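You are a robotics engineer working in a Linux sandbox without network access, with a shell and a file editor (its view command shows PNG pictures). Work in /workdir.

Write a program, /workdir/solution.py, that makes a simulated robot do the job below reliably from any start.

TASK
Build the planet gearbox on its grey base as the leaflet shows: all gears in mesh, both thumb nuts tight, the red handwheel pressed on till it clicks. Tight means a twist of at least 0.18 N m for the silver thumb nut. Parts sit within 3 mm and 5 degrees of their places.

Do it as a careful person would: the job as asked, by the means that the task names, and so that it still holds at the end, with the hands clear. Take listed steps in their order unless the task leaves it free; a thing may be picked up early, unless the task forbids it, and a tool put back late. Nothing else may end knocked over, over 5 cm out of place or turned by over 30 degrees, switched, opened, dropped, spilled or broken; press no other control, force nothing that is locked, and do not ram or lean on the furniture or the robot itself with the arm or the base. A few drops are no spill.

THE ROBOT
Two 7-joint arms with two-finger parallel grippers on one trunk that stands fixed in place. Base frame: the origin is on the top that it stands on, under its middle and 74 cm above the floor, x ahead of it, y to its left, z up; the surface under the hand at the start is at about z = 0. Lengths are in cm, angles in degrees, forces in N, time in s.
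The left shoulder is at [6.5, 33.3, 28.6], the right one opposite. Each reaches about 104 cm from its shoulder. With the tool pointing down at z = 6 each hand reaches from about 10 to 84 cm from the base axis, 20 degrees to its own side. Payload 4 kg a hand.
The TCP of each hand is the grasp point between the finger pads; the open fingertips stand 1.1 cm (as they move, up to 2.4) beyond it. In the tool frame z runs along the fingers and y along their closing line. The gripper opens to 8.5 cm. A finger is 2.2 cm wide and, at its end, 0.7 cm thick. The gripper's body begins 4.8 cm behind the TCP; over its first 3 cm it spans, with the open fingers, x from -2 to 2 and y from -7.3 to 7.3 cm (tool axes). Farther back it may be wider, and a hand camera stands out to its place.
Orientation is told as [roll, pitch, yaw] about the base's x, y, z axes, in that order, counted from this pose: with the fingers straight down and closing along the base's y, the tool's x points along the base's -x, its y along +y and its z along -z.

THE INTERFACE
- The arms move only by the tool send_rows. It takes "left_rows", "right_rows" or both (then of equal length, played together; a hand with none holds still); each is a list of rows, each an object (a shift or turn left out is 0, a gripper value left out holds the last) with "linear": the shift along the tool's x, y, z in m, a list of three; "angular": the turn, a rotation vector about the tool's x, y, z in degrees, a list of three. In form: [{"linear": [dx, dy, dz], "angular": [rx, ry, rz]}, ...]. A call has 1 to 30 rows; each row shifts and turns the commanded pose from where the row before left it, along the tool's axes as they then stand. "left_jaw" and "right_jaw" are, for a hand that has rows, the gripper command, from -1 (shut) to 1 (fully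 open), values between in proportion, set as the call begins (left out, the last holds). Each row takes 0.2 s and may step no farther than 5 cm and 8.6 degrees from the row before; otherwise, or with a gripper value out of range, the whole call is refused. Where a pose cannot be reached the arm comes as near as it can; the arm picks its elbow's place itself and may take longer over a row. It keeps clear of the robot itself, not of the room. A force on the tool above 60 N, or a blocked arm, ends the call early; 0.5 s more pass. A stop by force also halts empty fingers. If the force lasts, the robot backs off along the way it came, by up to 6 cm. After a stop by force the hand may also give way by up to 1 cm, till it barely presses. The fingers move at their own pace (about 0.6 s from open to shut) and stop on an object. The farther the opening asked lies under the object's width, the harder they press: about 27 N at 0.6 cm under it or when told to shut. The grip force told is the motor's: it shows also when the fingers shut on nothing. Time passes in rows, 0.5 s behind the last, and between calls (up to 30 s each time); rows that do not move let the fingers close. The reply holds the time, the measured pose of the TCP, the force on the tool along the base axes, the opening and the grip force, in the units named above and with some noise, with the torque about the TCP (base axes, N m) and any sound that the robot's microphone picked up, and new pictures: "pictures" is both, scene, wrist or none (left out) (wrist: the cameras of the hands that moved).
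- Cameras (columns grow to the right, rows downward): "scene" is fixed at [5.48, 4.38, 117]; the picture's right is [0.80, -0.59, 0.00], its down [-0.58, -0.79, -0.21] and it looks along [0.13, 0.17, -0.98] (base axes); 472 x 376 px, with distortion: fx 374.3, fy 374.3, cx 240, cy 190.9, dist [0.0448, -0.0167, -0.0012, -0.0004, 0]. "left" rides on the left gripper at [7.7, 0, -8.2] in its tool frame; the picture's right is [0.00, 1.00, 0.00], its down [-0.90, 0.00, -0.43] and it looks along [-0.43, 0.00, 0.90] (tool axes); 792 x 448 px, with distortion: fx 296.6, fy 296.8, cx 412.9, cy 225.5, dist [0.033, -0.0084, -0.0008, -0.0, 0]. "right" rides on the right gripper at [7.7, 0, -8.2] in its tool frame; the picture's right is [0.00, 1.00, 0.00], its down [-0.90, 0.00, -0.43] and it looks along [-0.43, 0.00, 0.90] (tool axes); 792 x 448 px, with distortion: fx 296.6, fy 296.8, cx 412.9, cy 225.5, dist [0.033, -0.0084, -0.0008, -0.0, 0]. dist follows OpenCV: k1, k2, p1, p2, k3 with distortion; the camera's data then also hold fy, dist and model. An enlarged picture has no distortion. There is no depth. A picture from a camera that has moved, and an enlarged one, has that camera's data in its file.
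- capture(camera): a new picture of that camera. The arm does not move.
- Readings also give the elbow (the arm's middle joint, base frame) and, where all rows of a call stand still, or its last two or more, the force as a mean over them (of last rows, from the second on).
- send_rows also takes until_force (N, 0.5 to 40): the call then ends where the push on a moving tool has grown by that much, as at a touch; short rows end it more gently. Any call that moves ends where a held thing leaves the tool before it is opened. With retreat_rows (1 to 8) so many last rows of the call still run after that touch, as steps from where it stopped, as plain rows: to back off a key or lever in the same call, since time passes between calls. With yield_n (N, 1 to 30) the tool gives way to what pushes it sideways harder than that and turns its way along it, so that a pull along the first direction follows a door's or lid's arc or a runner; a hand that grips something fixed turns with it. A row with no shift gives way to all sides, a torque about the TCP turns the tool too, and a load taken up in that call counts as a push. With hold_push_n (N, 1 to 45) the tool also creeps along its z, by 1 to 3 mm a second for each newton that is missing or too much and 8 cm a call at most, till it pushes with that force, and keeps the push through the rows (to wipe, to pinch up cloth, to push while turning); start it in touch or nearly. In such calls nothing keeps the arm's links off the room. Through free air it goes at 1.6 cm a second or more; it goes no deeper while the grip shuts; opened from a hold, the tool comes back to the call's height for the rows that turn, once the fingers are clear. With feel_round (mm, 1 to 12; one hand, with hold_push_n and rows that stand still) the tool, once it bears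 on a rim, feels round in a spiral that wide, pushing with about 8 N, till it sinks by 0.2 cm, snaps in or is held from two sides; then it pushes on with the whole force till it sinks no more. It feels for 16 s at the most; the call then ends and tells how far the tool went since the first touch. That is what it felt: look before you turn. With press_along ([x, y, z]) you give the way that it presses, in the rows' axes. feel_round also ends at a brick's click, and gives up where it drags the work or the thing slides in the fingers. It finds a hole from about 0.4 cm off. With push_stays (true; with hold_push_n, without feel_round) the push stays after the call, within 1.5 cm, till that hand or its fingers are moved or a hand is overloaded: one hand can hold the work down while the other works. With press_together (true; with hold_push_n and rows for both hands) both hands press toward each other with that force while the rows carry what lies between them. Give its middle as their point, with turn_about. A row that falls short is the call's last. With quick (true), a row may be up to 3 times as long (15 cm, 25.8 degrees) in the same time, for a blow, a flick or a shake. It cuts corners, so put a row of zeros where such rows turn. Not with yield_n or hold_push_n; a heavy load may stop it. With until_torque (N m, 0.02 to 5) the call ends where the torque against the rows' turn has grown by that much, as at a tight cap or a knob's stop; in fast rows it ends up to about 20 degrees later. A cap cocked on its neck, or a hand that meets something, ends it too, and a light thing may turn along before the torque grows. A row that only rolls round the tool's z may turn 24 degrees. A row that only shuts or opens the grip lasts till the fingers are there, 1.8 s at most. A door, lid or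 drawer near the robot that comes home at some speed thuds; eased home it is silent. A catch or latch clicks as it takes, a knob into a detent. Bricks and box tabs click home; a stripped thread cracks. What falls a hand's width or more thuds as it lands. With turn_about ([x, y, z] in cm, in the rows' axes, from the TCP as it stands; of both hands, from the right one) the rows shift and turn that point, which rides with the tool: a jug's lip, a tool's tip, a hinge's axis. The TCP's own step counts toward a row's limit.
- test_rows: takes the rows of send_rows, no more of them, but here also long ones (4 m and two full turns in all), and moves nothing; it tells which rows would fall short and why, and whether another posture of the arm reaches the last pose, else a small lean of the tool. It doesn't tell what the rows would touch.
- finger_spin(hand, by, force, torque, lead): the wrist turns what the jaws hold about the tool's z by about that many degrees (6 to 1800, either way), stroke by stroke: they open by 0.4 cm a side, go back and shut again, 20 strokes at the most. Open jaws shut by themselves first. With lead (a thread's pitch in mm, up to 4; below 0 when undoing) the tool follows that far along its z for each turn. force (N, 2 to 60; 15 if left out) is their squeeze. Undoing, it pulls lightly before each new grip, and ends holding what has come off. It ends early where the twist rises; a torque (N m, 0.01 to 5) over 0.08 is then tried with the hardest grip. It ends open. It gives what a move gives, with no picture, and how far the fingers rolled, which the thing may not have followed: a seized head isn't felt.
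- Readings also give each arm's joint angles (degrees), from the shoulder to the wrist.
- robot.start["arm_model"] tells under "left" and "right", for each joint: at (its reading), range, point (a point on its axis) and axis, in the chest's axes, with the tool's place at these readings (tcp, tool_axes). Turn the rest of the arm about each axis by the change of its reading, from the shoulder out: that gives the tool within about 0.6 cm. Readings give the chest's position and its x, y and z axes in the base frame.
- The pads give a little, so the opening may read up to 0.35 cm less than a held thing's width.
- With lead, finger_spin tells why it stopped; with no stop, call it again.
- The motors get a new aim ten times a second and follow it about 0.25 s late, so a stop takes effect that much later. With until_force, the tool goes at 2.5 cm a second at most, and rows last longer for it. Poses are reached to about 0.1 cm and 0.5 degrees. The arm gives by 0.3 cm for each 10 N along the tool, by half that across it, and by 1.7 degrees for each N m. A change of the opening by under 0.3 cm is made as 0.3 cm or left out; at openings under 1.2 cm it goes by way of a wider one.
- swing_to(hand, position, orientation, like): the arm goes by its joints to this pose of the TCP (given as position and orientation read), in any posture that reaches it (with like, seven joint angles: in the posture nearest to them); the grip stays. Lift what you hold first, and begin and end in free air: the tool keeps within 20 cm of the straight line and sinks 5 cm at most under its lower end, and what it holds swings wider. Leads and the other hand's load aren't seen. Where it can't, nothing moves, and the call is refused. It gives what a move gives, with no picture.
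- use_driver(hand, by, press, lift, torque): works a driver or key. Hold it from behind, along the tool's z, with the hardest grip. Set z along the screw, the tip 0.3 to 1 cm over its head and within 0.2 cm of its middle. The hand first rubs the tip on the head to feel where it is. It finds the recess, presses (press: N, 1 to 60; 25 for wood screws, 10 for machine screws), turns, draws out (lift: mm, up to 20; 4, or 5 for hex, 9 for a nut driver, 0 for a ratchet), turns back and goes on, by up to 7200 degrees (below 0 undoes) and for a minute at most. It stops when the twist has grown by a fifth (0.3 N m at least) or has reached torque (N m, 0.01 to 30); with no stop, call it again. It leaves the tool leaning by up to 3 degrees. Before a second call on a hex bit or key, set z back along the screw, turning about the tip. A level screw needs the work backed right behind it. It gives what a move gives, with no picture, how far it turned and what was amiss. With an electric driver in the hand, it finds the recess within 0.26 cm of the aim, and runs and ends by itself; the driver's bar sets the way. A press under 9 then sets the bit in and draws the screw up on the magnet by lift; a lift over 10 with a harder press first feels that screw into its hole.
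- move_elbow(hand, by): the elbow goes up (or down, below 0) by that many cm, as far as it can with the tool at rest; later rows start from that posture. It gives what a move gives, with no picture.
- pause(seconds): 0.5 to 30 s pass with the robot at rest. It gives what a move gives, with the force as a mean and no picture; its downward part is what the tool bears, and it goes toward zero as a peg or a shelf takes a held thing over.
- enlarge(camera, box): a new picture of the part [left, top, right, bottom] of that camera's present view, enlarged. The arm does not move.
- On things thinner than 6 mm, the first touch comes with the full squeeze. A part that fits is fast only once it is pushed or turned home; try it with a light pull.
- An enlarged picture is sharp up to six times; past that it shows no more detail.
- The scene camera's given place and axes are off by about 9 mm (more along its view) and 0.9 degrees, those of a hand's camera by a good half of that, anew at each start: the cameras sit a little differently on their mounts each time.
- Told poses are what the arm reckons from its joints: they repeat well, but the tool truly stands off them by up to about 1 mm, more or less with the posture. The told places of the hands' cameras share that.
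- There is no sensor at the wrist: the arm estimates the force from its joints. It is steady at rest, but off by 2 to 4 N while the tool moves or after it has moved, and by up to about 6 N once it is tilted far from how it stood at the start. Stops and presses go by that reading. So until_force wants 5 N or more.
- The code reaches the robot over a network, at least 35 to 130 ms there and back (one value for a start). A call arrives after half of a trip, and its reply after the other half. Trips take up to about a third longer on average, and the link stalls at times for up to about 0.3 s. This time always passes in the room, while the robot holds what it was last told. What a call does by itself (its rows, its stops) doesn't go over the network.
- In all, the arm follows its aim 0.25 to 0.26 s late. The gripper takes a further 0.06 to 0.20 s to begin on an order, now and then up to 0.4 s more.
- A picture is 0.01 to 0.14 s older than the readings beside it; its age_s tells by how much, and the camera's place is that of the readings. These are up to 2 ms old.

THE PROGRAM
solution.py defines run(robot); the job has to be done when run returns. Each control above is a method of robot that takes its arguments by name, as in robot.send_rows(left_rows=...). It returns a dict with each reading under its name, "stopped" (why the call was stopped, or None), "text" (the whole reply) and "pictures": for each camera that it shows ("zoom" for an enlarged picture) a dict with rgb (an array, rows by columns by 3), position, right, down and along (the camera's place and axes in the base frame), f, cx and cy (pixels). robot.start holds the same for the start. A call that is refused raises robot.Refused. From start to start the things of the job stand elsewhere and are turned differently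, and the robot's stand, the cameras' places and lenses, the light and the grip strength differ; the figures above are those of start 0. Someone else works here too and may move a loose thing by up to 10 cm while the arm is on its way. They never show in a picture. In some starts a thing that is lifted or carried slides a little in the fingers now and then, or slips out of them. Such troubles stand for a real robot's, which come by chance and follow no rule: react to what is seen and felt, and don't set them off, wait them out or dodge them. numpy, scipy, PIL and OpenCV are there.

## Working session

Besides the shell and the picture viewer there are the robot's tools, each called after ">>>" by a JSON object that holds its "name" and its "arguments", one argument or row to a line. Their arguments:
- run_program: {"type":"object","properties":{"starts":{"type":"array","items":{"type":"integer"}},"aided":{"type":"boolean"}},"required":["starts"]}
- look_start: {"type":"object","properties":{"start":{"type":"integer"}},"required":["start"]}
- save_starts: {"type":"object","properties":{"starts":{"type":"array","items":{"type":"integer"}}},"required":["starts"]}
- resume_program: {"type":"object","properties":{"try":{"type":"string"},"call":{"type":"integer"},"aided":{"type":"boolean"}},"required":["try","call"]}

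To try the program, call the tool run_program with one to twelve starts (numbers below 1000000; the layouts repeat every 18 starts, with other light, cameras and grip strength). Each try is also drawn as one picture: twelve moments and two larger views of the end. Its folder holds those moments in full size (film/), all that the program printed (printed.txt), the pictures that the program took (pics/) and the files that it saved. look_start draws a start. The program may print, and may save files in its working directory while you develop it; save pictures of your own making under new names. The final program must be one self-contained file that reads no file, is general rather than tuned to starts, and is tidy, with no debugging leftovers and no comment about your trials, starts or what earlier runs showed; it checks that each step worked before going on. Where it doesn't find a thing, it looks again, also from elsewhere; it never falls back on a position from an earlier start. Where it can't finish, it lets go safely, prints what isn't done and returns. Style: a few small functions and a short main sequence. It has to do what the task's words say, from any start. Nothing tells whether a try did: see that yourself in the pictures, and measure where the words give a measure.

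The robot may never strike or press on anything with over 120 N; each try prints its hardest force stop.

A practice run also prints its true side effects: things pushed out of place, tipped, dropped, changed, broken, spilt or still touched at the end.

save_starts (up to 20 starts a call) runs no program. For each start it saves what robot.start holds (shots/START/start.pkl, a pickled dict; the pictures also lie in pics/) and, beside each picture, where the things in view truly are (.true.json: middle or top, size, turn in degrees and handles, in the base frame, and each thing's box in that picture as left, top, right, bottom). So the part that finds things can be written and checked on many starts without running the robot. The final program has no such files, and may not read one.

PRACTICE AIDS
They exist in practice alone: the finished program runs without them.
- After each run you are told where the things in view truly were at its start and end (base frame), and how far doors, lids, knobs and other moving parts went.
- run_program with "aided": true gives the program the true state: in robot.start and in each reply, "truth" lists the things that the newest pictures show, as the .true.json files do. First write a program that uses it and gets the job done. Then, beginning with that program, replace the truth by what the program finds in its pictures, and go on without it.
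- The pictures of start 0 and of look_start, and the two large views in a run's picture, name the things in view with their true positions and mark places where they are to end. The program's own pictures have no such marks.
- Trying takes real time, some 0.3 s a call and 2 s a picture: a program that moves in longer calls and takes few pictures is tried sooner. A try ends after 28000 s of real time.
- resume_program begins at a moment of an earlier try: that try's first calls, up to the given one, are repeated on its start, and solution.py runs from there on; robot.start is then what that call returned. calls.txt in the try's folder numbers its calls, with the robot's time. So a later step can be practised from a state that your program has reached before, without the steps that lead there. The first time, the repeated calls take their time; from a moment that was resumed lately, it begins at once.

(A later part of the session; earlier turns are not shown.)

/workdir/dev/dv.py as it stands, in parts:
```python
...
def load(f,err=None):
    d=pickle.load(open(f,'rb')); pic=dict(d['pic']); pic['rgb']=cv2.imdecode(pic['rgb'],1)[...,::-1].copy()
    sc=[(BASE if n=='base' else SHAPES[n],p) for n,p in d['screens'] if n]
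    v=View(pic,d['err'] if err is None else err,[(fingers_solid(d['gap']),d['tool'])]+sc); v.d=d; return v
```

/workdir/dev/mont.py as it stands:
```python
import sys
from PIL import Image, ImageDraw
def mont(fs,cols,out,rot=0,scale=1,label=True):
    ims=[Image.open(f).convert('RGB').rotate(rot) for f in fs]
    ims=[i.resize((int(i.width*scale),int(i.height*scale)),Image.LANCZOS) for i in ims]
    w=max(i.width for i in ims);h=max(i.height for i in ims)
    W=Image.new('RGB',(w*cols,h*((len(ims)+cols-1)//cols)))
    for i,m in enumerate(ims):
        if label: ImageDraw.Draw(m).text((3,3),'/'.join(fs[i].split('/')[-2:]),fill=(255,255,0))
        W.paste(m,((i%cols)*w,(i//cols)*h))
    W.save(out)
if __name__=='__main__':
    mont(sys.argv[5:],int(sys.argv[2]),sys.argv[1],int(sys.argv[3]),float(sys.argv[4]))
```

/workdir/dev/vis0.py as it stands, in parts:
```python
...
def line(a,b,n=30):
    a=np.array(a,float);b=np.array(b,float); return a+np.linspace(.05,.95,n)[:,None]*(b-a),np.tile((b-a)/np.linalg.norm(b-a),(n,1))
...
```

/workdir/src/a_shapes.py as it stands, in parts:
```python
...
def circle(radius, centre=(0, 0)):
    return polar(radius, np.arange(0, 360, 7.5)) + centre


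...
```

View /workdir/start0/pics/000_scene.png

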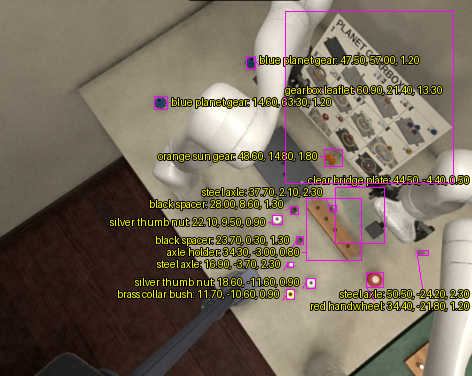

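```bash
cd /workdir && ls runs/008_start11 runs/008_start11/pics | head -120; cat sum.py; cat shots/11/pics/000_scene.true.json | head -c 1500; ls shots/11/pics
```

```text
runs/008_start11:
calls.txt
film
film.png
log.txt
pics
printed.txt
solution.py
v001.pkl
v002.pkl
v003.pkl
v004.pkl
v005.pkl
v006.pkl
v007.pkl
v008.pkl
v009.pkl
v010.pkl
v011.pkl
v012.pkl
v013.pkl
v014.pkl
v015.pkl
v016.pkl
v017.pkl
v018.pkl
v019.pkl
v020.pkl
v021.pkl
v022.pkl
v023.pkl
v024.pkl
v025.pkl
v026.pkl
v027.pkl
v028.pkl
v029.pkl
v030.pkl
v031.pkl
v032.pkl
v033.pkl
v034.pkl
v035.pkl
v036.pkl
v037.pkl
v038.pkl
v039.pkl
v040.pkl
v041.pkl
v042.pkl
v043.pkl
v044.pkl
v045.pkl

runs/008_start11/pics:
000_left.json
000_left.png
000_right.json
000_right.png
000_scene.json
000_scene.png
008_zoom.json
008_zoom.png
017_zoom.json
017_zoom.png
020_zoom.json
020_zoom.png
024_zoom.json
024_zoom.png
028_zoom.json
028_zoom.png
031_zoom.json
031_zoom.png
035_zoom.json
035_zoom.png
039_left.json
039_left.png
041_zoom.json
041_zoom.png
043_zoom.json
043_zoom.png
046_zoom.json
046_zoom.png
048_zoom.json
048_zoom.png
051_left.json
051_left.png
053_zoom.json
053_zoom.png
055_zoom.json
055_zoom.png
057_zoom.json
057_zoom.png
060_zoom.json
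060_zoom.png
063_left.json
063_left.png
065_zoom.json
065_zoom.png
067_zoom.json
067_zoom.png
069_zoom.json
069_zoom.png
072_zoom.json
072_zoom.png
075_left.json
075_left.png
077_zoom.json
077_zoom.png
079_zoom.json
079_zoom.png
081_zoom.json
081_zoom.png
083_zoom.json
083_zoom.png
090_zoom.json
090_zoom.png
093_zoom.json
093_zoom.png
097_zoom.json
import json,pickle,numpy as np
from PIL import Image
for s in range(18):
    d=pickle.load(open(f'shots/{s}/start.pkl','rb'))
    print('==',s,d['left_position'],d['left_orientation'],d['right_position'],d['right_orientation'],d['pictures']['scene']['position'],d['pictures']['scene']['along'],d['pictures']['scene']['rgb'].shape,d['pictures']['left']['rgb'].shape,d['pictures']['left']['f'])
    t=json.load(open(f'shots/{s}/pics/000_scene.true.json'))
    print('; '.join(f"{x['name'].split()[-2][:3]}_{x['name'].split()[-1][:4]} {x['centre']} y{x['yaw']:.0f}"+(f" T{x['tilt']}" if x['tilt'] else '') for x in t['things']))
for k in range(3):
    W=Image.new('RGB',(472*3,376*2))
    for i in range(6):
        W.paste(Image.fromarray(pickle.load(open(f'shots/{k*6+i}/start.pkl','rb'))['pictures']['scene']['rgb']),((i%3)*472,(i//3)*376))
    W.save(f'/tmp/sc{k}.png')
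{"time_s": 0.0, "things": [{"name": "blue planet gear", "centre": [20.1, 1.3, 1.2], "size": [4.1, 4.1, 2.4], "yaw": -114.0, "tilt": 0, "foot_top_z": [0.0, 2.4]}, {"name": "steel axle", "centre": [48.5, -10.6, 2.3], "size": [1.2, 1.2, 4.6], "yaw": 85.0, "tilt": 0, "foot_top_z": [0.0, 4.6], "box": [259, 207, 263, 222]}, {"name": "steel axle", "centre": [23.3, -27.4, 2.3], "size": [1.2, 1.2, 4.6], "yaw": 128.0, "tilt": 0, "foot_top_z": [0.0, 4.6], "box": [212, 233, 217, 251]}, {"name": "blue planet gear", "centre": [43.8, -9.3, 1.2], "size": [4.1, 4.1, 2.4], "yaw": 75.0, "tilt": 0, "foot_top_z": [0.0, 2.4], "box": [240, 214, 252, 223]}, {"name": "orange sun gear", "centre": [14.3, -60.8, 3.3], "size": [4.1, 4.1, 6.5], "yaw": 171.0, "tilt": 0, "foot_top_z": [0.0, 6.5], "box": [241, 275, 262, 308]}, {"name": "plywood ring gear", "centre": [34.1, 5.8, 0.7], "size": [13.8, 13.6, 1.4], "yaw": 108.0, "tilt": 0, "foot_top_z": [0.0, 1.4], "box": [178, 206, 217, 222]}, {"name": "clear bridge plate", "centre": [63.1, -49.2, 0.5], "size": [20.2, 7.8, 0.9], "yaw": 86.0, "tilt": 0, "foot_top_z": [0.0, 0.9], "box": [360, 235, 421, 262]}, {"name": "black spacer", "centre": [44.9, -24.8, 1.3], "size": [2.0, 2.0, 2.5], "yaw": 3.0, "tilt": 0, "foot_top_z": [0.0, 2.5], "box": [273, 226, 280, 237]}, {"name": "black spacer", "centre": [40.0, -63.5, 1.3], "size": [2.0, 2.0, 2.5], "yaw": -90.0, "tilt": 0, "foot_top_z": [0.0, 2.5], "box": [354, 273, 364, 288]}, {"name": "brass collar bush", "centre": [000_left.json
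000_left.png
000_left.true.json
000_right.json
000_right.png
000_right.true.json
000_scene.json
000_scene.png
000_scene.true.json
```

```bash
cd /workdir && cat > dev/t6.py <<'EOF'
import json,glob,numpy as np,cv2
fs=sorted(glob.glob('runs/008_start11/pics/*_left.png')+glob.glob('runs/008_start11/pics/*_right.png'))
S=6; X0,X1,Y0,Y1=-25,95,-100,70
xs=X1-np.arange((X1-X0)*S)/S; ys=Y1-np.arange((Y1-Y0)*S)/S
P=np.stack(np.broadcast_arrays(xs[:,None],ys[None,:],0),-1).astype(float)
ims=[];ws=[]
for f in fs:
    j=json.load(open(f[:-3]+'json')); im=cv2.imread(f)
    if f==fs[0]: print(j)
    R=np.c_[j['right'],j['down'],j['along']]; q=(P-j['position'])@R
    z=np.maximum(q[...,2],1e-3); a=q[...,0]/z; b=q[...,1]/z; r2=np.minimum(a*a+b*b,3); k=1+0.033*r2-0.0084*r2*r2
    u=412.9+296.6*a*k; v=225.5+296.8*b*k
    ok=(q[...,2]>1)&(u>0)&(u<791)&(v>0)&((v<260)|((v<447)&(abs(u-413)>260)))
    ims.append(cv2.remap(im,u.astype(np.float32),v.astype(np.float32),cv2.INTER_LINEAR)); ws.append(ok/np.linalg.norm(P-j['position'],axis=2))
ims=np.array(ims);ws=np.array(ws); k=ws.argmax(0)
out=np.take_along_axis(ims,k[None,...,None],0)[0]*(ws.max(0)>0)[...,None]
out=np.ascontiguousarray(np.clip(out*1.3,0,255).astype(np.uint8))
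for x in range(-20,95,10):
    cv2.line(out,(0,(X1-x)*S),(15,(X1-x)*S),(0,255,255)); cv2.putText(out,str(x),(17,(X1-x)*S+4),0,.4,(0,255,255))
for y in range(-90,70,10):
    cv2.line(out,((Y1-y)*S,0),((Y1-y)*S,15),(0,255,255)); cv2.putText(out,str(y),((Y1-y)*S-10,28),0,.4,(0,255,255))
    for x in range(-20,95,10): cv2.circle(out,((Y1-y)*S,(X1-x)*S),1,(0,255,255),-1)
cv2.imwrite('/tmp/a.png',out)
EOF
python3 dev/t6.py; python3 dev/mont.py /tmp/b.png 2 0 0.8 runs/008_start11/pics/{039,051,063,075}_left.png runs/008_start11/pics/{111,122,133,144}_right.png
```

```text
{'position': [37.89, -7.78, 44.52], 'right': [0.0011, 1.0, 0.0013], 'down': [0.9028, -0.0015, 0.43], 'along': [0.43, 0.0007, -0.9029], 'f': 296.6, 'cx': 412.9, 'cy': 225.5, 'fy': 296.8, 'dist': [0.033, -0.0084, -0.0008, -0.0, 0], 'model': 'radial', 'age_s': 0.082}
```

View /tmp/a.png

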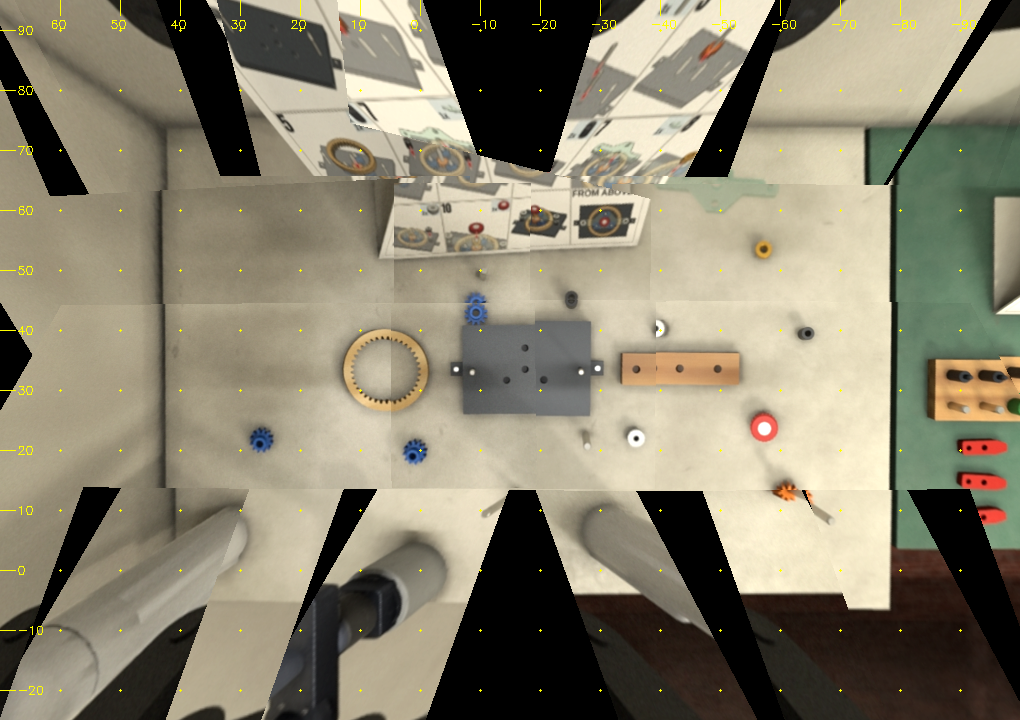

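View /tmp/b.png

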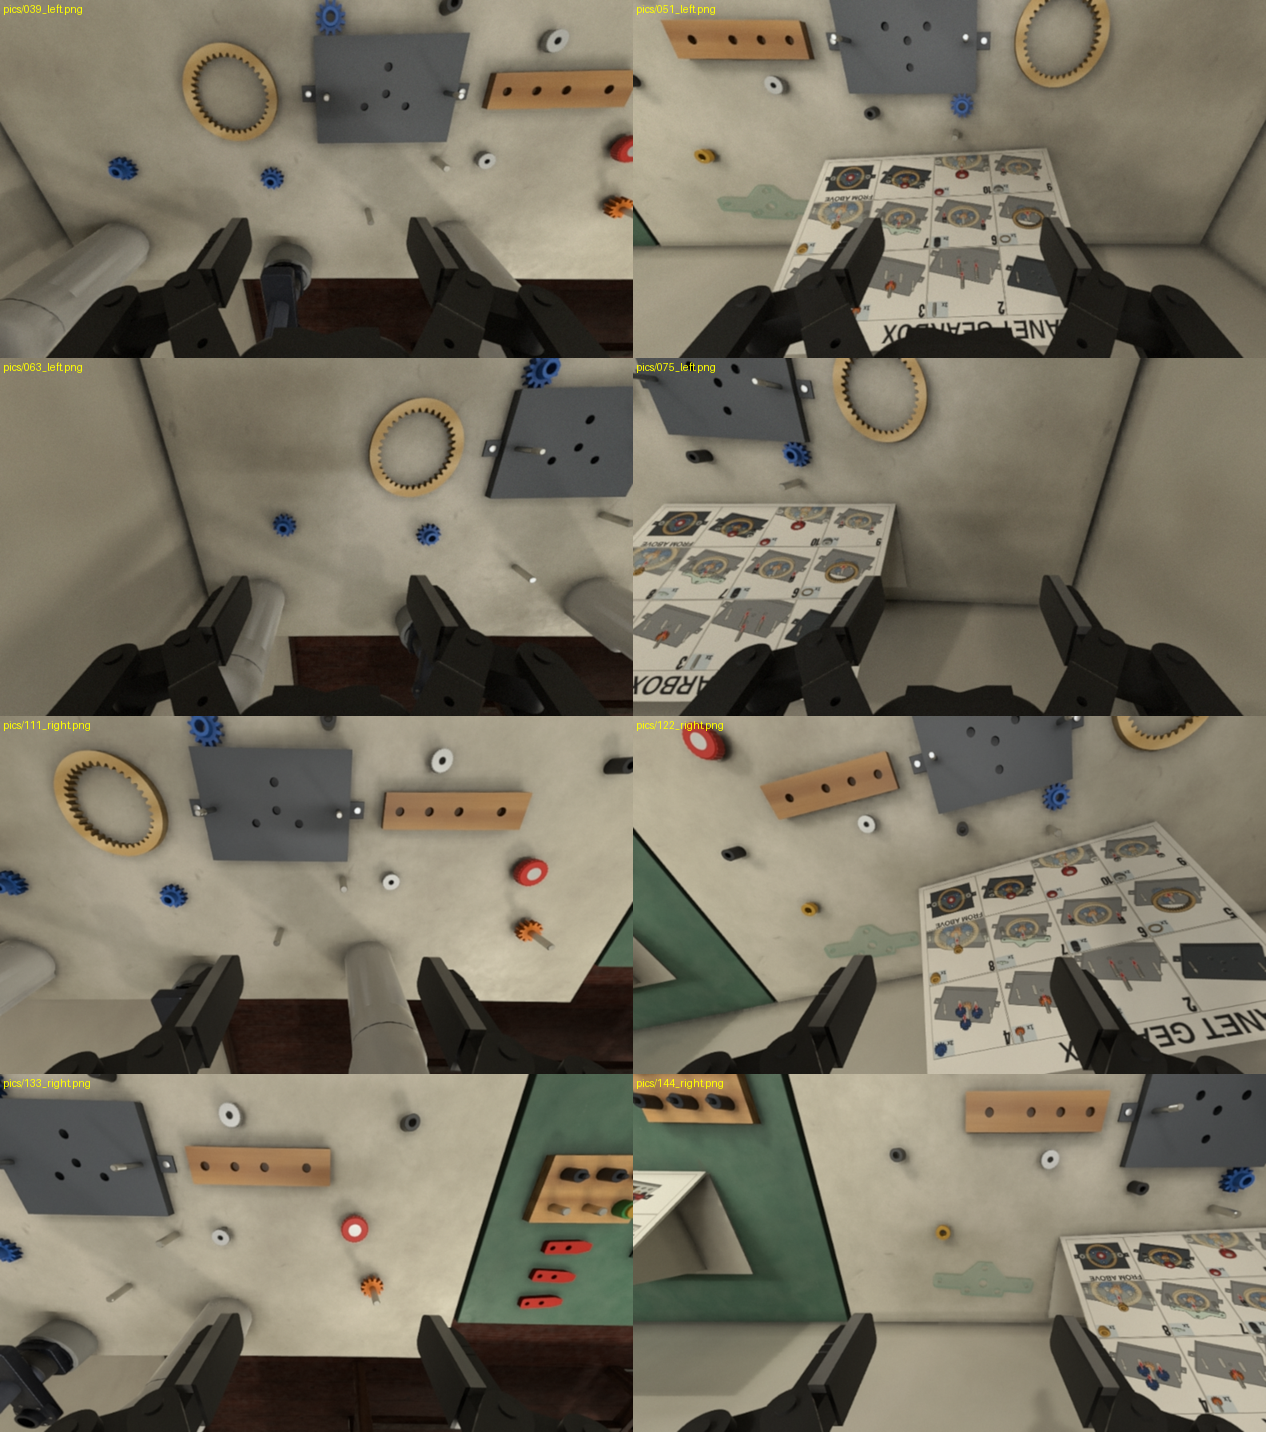

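```bash
cd /workdir && cat > dev/t7.py <<'EOF'
import json,pickle,numpy as np
for s in range(18):
    d=pickle.load(open(f'shots/{s}/start.pkl','rb'))
    t=json.load(open(f'shots/{s}/pics/000_scene.true.json'))['things']
    h=[x for x in t if 'holder' in x['name']][0]; l=[x for x in t if 'leaflet' in x['name']][0]
    b=np.array(h['centre'][:2])+[0,25.5]
    f=lambda v:np.round(v).astype(int).tolist()
    print(s,'base',b.round(1),h['yaw'],'leaf',(l['centre'][:2]-b).round(1),l['yaw'],'L',f(d['left_position']),f(d['left_orientation'])[2],'j',f(d['left_joint angles']),'R',f(d['right_position']),f(d['right_orientation'])[2],f(d['right_joint angles']))
print(l,h); print(d['arm_model']['left']); print(d['pictures']['scene']['position'])
EOF
python3 dev/t7.py; python3 - <<'EOF'
import cv2,numpy as np
a=cv2.imread('/workdir/runs/008_start11/pics/144_right.png');b=cv2.imread('/workdir/runs/008_start11/pics/122_right.png')
cv2.imwrite('/tmp/a.png',np.vstack([cv2.resize(np.clip(i*1.3,0,255).astype(np.uint8),None,fx=1.4,fy=1.4,interpolation=cv2.INTER_CUBIC) for i in (a,b)]))
EOF
```

```text
0 base [34.3 22.5] -90.0 leaf [26.6 -1.1] -87.0 L [41, 35, 27] 0 j [58, 21, 83, 105, -22, 73, -149] R [37, -5, 36] 0 [38, 15, -5, 80, 1, 86, 137]Traceback (most recent call last):
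  File "/workdir/dev/t7.py", line 5, in <module>
    h=[x for x in t if 'holder' in x['name']][0]; l=[x for x in t if 'leaflet' in x['name']][0]
      ~~~~~~~~~~~~~~~~~~~~~~~~~~~~~~~~~~~~~~~^^^
IndexError: list index out of range
```

View /tmp/a.png

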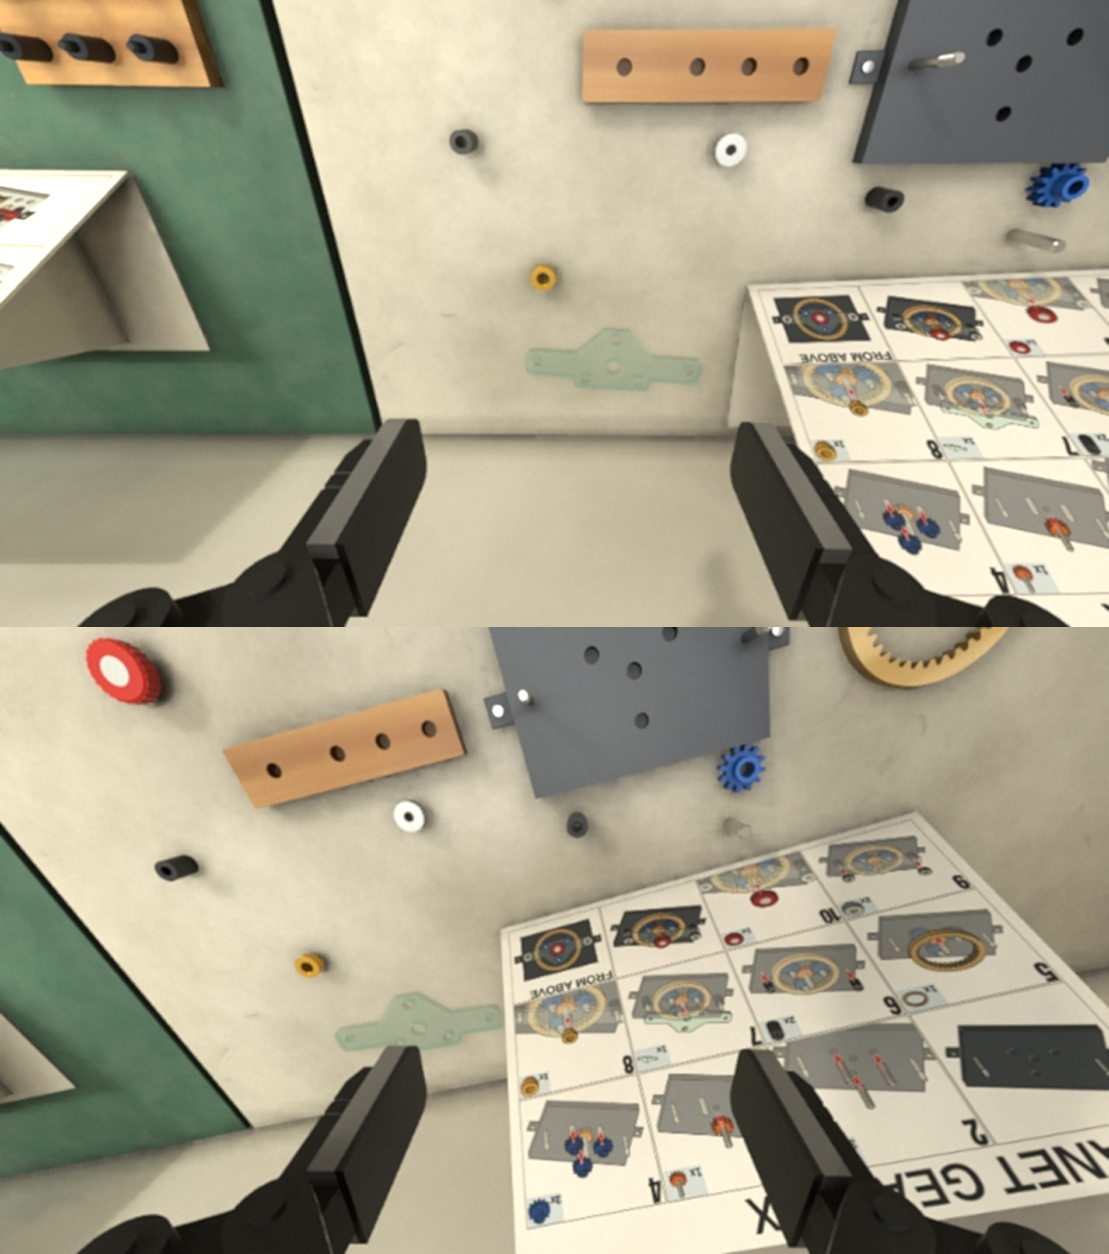

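```bash
cd /workdir && cat > dev/t7.py <<'EOF'
import json,pickle,numpy as np,glob
for s in range(18):
    d=pickle.load(open(f'shots/{s}/start.pkl','rb'))
    t=sum([json.load(open(f))['things'] for f in glob.glob(f'shots/{s}/pics/*.true.json')],[])
    h=[x for x in t if 'holder' in x['name']]; l=[x for x in t if 'leaflet' in x['name']]
    b=np.array(h[0]['centre'][:2])+[0,25.5] if h else np.zeros(2)
    f=lambda v:np.round(v).astype(int).tolist()
    print(s,'base',b.round(1),h and h[0]['yaw'],'leaf',l and (l[0]['centre'][:2]-b).round(1),l and l[0]['yaw'],'L',f(d['left_position']),f(d['left_orientation'])[2],f(d['left_joint angles']),'R',f(d['right_position']),f(d['right_orientation'])[2],f(d['right_joint angles']), len(json.load(open(f'shots/{s}/pics/000_scene.true.json'))['things']))
    if s==11: L=l[0]
print(L); print(d['arm_model']['left'])
import cv2
c=np.array(L['centre']); a=np.radians(L['yaw']+90); R=np.array([[np.cos(a),-np.sin(a),0],[np.sin(a),np.cos(a),0],[0,0,1]])
ims=[]
for n in ('122_right','075_left'):
    j=json.load(open(f'runs/008_start11/pics/{n}.json')); im=cv2.imread(f'runs/008_start11/pics/{n}.png')
    def px(p):
        q=(R@p+[c[0],c[1],0]-j['position'])@np.c_[j['right'],j['down'],j['along']]; u=q[:2]/q[2]; r=u@u
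        return tuple(int(x) for x in u*(1+.033*r-.0084*r*r)*296.6+[412.9,225.5])
    for y in (-21,21):
        for A,B in (((-9.65,y,0),(0,y,26.5)),((9.65,y,0),(0,y,26.5)),((0,-21,26.5),(0,21,26.5)),((-9.65,-21,0),(-9.65,21,0))):
            for k in np.linspace(0,1,20): cv2.circle(im,px(np.array(A)*(1-k)+k*np.array(B)),1,(0,0,255),-1)
    ims.append(im)
cv2.imwrite('/tmp/a.png',np.vstack(ims))
EOF
python3 dev/t7.py
```

```text
0 base [34.3 22.5] -90.0 leaf [26.6 -1.1] -87.0 L [41, 35, 27] 0 [58, 21, 83, 105, -22, 73, -149] R [37, -5, 36] 0 [38, 15, -5, 80, 1, 86, 137] 16
1 base [0. 0.] [] leaf [61.6 20.8] -92.0 L [44, 12, 31] 0 [8, 21, -29, 84, 10, 78, 142] R [48, -25, 27] 0 [-31, 34, -69, 90, 32, 79, 139] 16
2 base [34.3 12.5] -90.0 leaf [] [] L [39, 24, 37] 0 [-43, 36, -103, 90, 35, 98, 123] R [37, -8, 34] 0 [25, 12, -18, 87, 4, 82, 138] 16
3 base [0. 0.] [] leaf [61.9 13.7] -91.0 L [42, 19, 29] 0 [-1, 14, -28, 96, 7, 71, 151] R [35, -13, 37] 0 [10, 7, -27, 88, 3, 86, 142] 16
4 base [34.3 22.5] -90.0 leaf [26.8  8.7] -89.0 L [53, 38, 27] 0 [30, 31, 58, 85, -27, 79, -150] R [37, -5, 33] 0 [35, 15, -9, 84, 2, 81, 136] 15
5 base [ 29.3 -12.5] -90.0 leaf [26.6  8.1] -95.0 L [46, -1, 37] 0 [40, 30, -1, 55, 0, 95, 140] R [47, -49, 27] 0 [10, 23, 45, 90, -17, 74, -142] 14
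6 base [34.3 12.5] -90.0 leaf [26.6  0.9] -90.0 L [44, 12, 31] 0 [6, 21, -33, 83, 12, 80, 141] R [40, -23, 37] 0 [-41, 26, -88, 88, 26, 91, 134] 16
7 base [34.7 11.1] -89.0 leaf [27.9 -0.4] -88.0 L [54, 36, 30] 0 [27, 30, 52, 78, -23, 84, -156] R [44, -12, 30] 0 [5, 22, -35, 84, 13, 77, 139] 16
8 base [29.3  7.5] -90.0 leaf [27.   4.8] -89.0 L [43, 16, 32] 0 [-16, 24, -61, 87, 21, 82, 135] R [47, -27, 28] 0 [-36, 33, -72, 90, 32, 80, 140] 16
9 base [29.3 17.5] -90.0 leaf [27.7  5. ] -88.0 L [51, 45, 27] 0 [25, 33, 67, 86, -31, 81, -136] R [45, -10, 27] 0 [11, 25, -30, 85, 13, 73, 138] 11
10 base [0. 0.] [] leaf [56.2 12.5] -91.0 L [44, 12, 27] 0 [8, 23, -31, 88, 12, 72, 140] R [42, -20, 34] 0 [-24, 18, -61, 89, 16, 82, 143] 16
11 base [ 34.3 -17.5] -90.0 leaf [28.   3.4] -87.0 L [45, -8, 37] 0 [47, 38, 4, 41, -3, 102, 135] R [36, -48, 35] 0 [-6, 3, 22, 96, -1, 81, -152] 15
12 base [34.3 -7.5] -90.0 leaf [28.1 -1.6] -92.0 L [45, 7, 37] 0 [24, 23, -16, 66, 6, 91, 142] R [50, -43, 30] 0 [26, 28, 61, 85, -25, 81, -144] 16
13 base [34.3 12.5] -90.0 leaf [] [] L [47, 27, 37] 0 [-33, 24, -65, 78, 22, 91, 151] R [45, -11, 28] 0 [9, 24, -32, 85, 13, 75, 138] 16
14 base [0. 0.] [] leaf [58.3 10.5] -95.0 L [54, 5, 28] 0 [15, 39, -33, 61, 20, 85, 137] R [45, -31, 31] 0 [-48, 36, -88, 91, 36, 88, 139] 16
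15 base [34.3 12.5] -90.0 leaf [] [] L [38, 25, 35] 0 [121, -24, 81, 97, 24, 87, 138] R [43, -17, 28] 0 [-10, 20, -46, 94, 15, 72, 141] 16
16 base [0. 0.] [] leaf [57.   6.7] -93.0 L [45, 10, 29] 0 [13, 22, -25, 83, 10, 76, 141] R [49, -32, 31] 0 [-41, 32, -71, 85, 30, 84, 150] 16
17 base [0. 0.] [] leaf [52.6 10.2] -93.0 L [46, 3, 37] 0 [32, 27, -9, 60, 4, 93, 140] R [41, -47, 37] 0 [22, 12, 56, 87, -10, 86, -146] 16
{'name': 'gearbox leaflet', 'centre': [62.3, -14.1, 13.3], 'size': [42.0, 19.3, 26.5], 'yaw': -87.0, 'tilt': 0, 'foot_top_z': [0.0, 26.5], 'box': [242, 129, 374, 241]}
{'at': [32.23, 26.91, -9.04, 60.54, 4.08, 92.78, 139.88], 'range': [[-175.0, 175.0], [-126.0, 126.0], [-175.0, 175.0], [2.0, 145.0], [-175.0, 175.0], [-117.0, 117.0], [-175.0, 175.0]], 'point': [[6.0, 33.0, -12.83], [6.29, 33.45, 0.0], [14.68, 28.92, 18.76], [22.33, 23.35, 37.57], [37.84, 9.46, 38.64], [45.92, 2.63, 39.16], [45.92, 2.61, 22.41]], 'axis': [[0.0, 0.0, -1.0], [0.5333, 0.846, 0.0], [0.3829, -0.2414, 0.8917], [0.6451, 0.7608, -0.0711], [0.764, -0.6433, 0.0492], [0.6441, 0.765, -0.0001], [0.0006, -0.0005, -1.0]], 'slides': [False, False, False, False, False, False, False], 'tcp': [45.93, 2.6, 8.21], 'tool_axes': [[-1.0, -0.0003, -0.0006], [-0.0003, 1.0, -0.0005], [0.0006, -0.0005, -1.0]]}
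```

View /tmp/a.png

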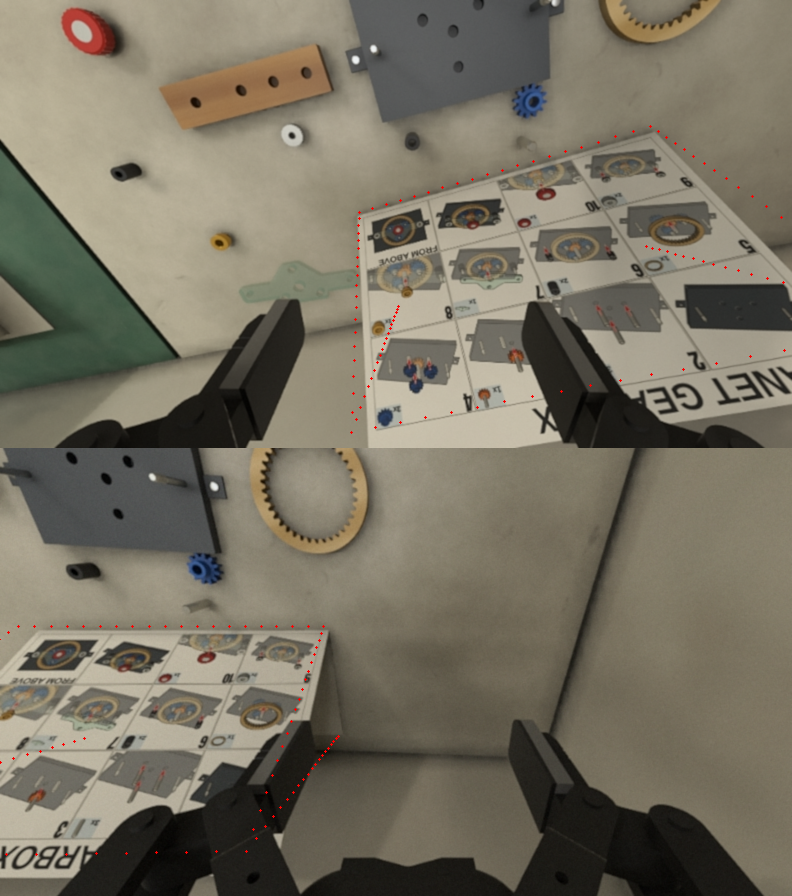

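```bash
cd /workdir && sed -i 's/(0,y,26.5)/(9,y,26.5)/g; s/((0,-21,26.5),(0,21,26.5))/((9,-21,26.5),(9,21,26.5))/' dev/t7.py && python3 dev/t7.py > /dev/null
```

```text
(no output)
```

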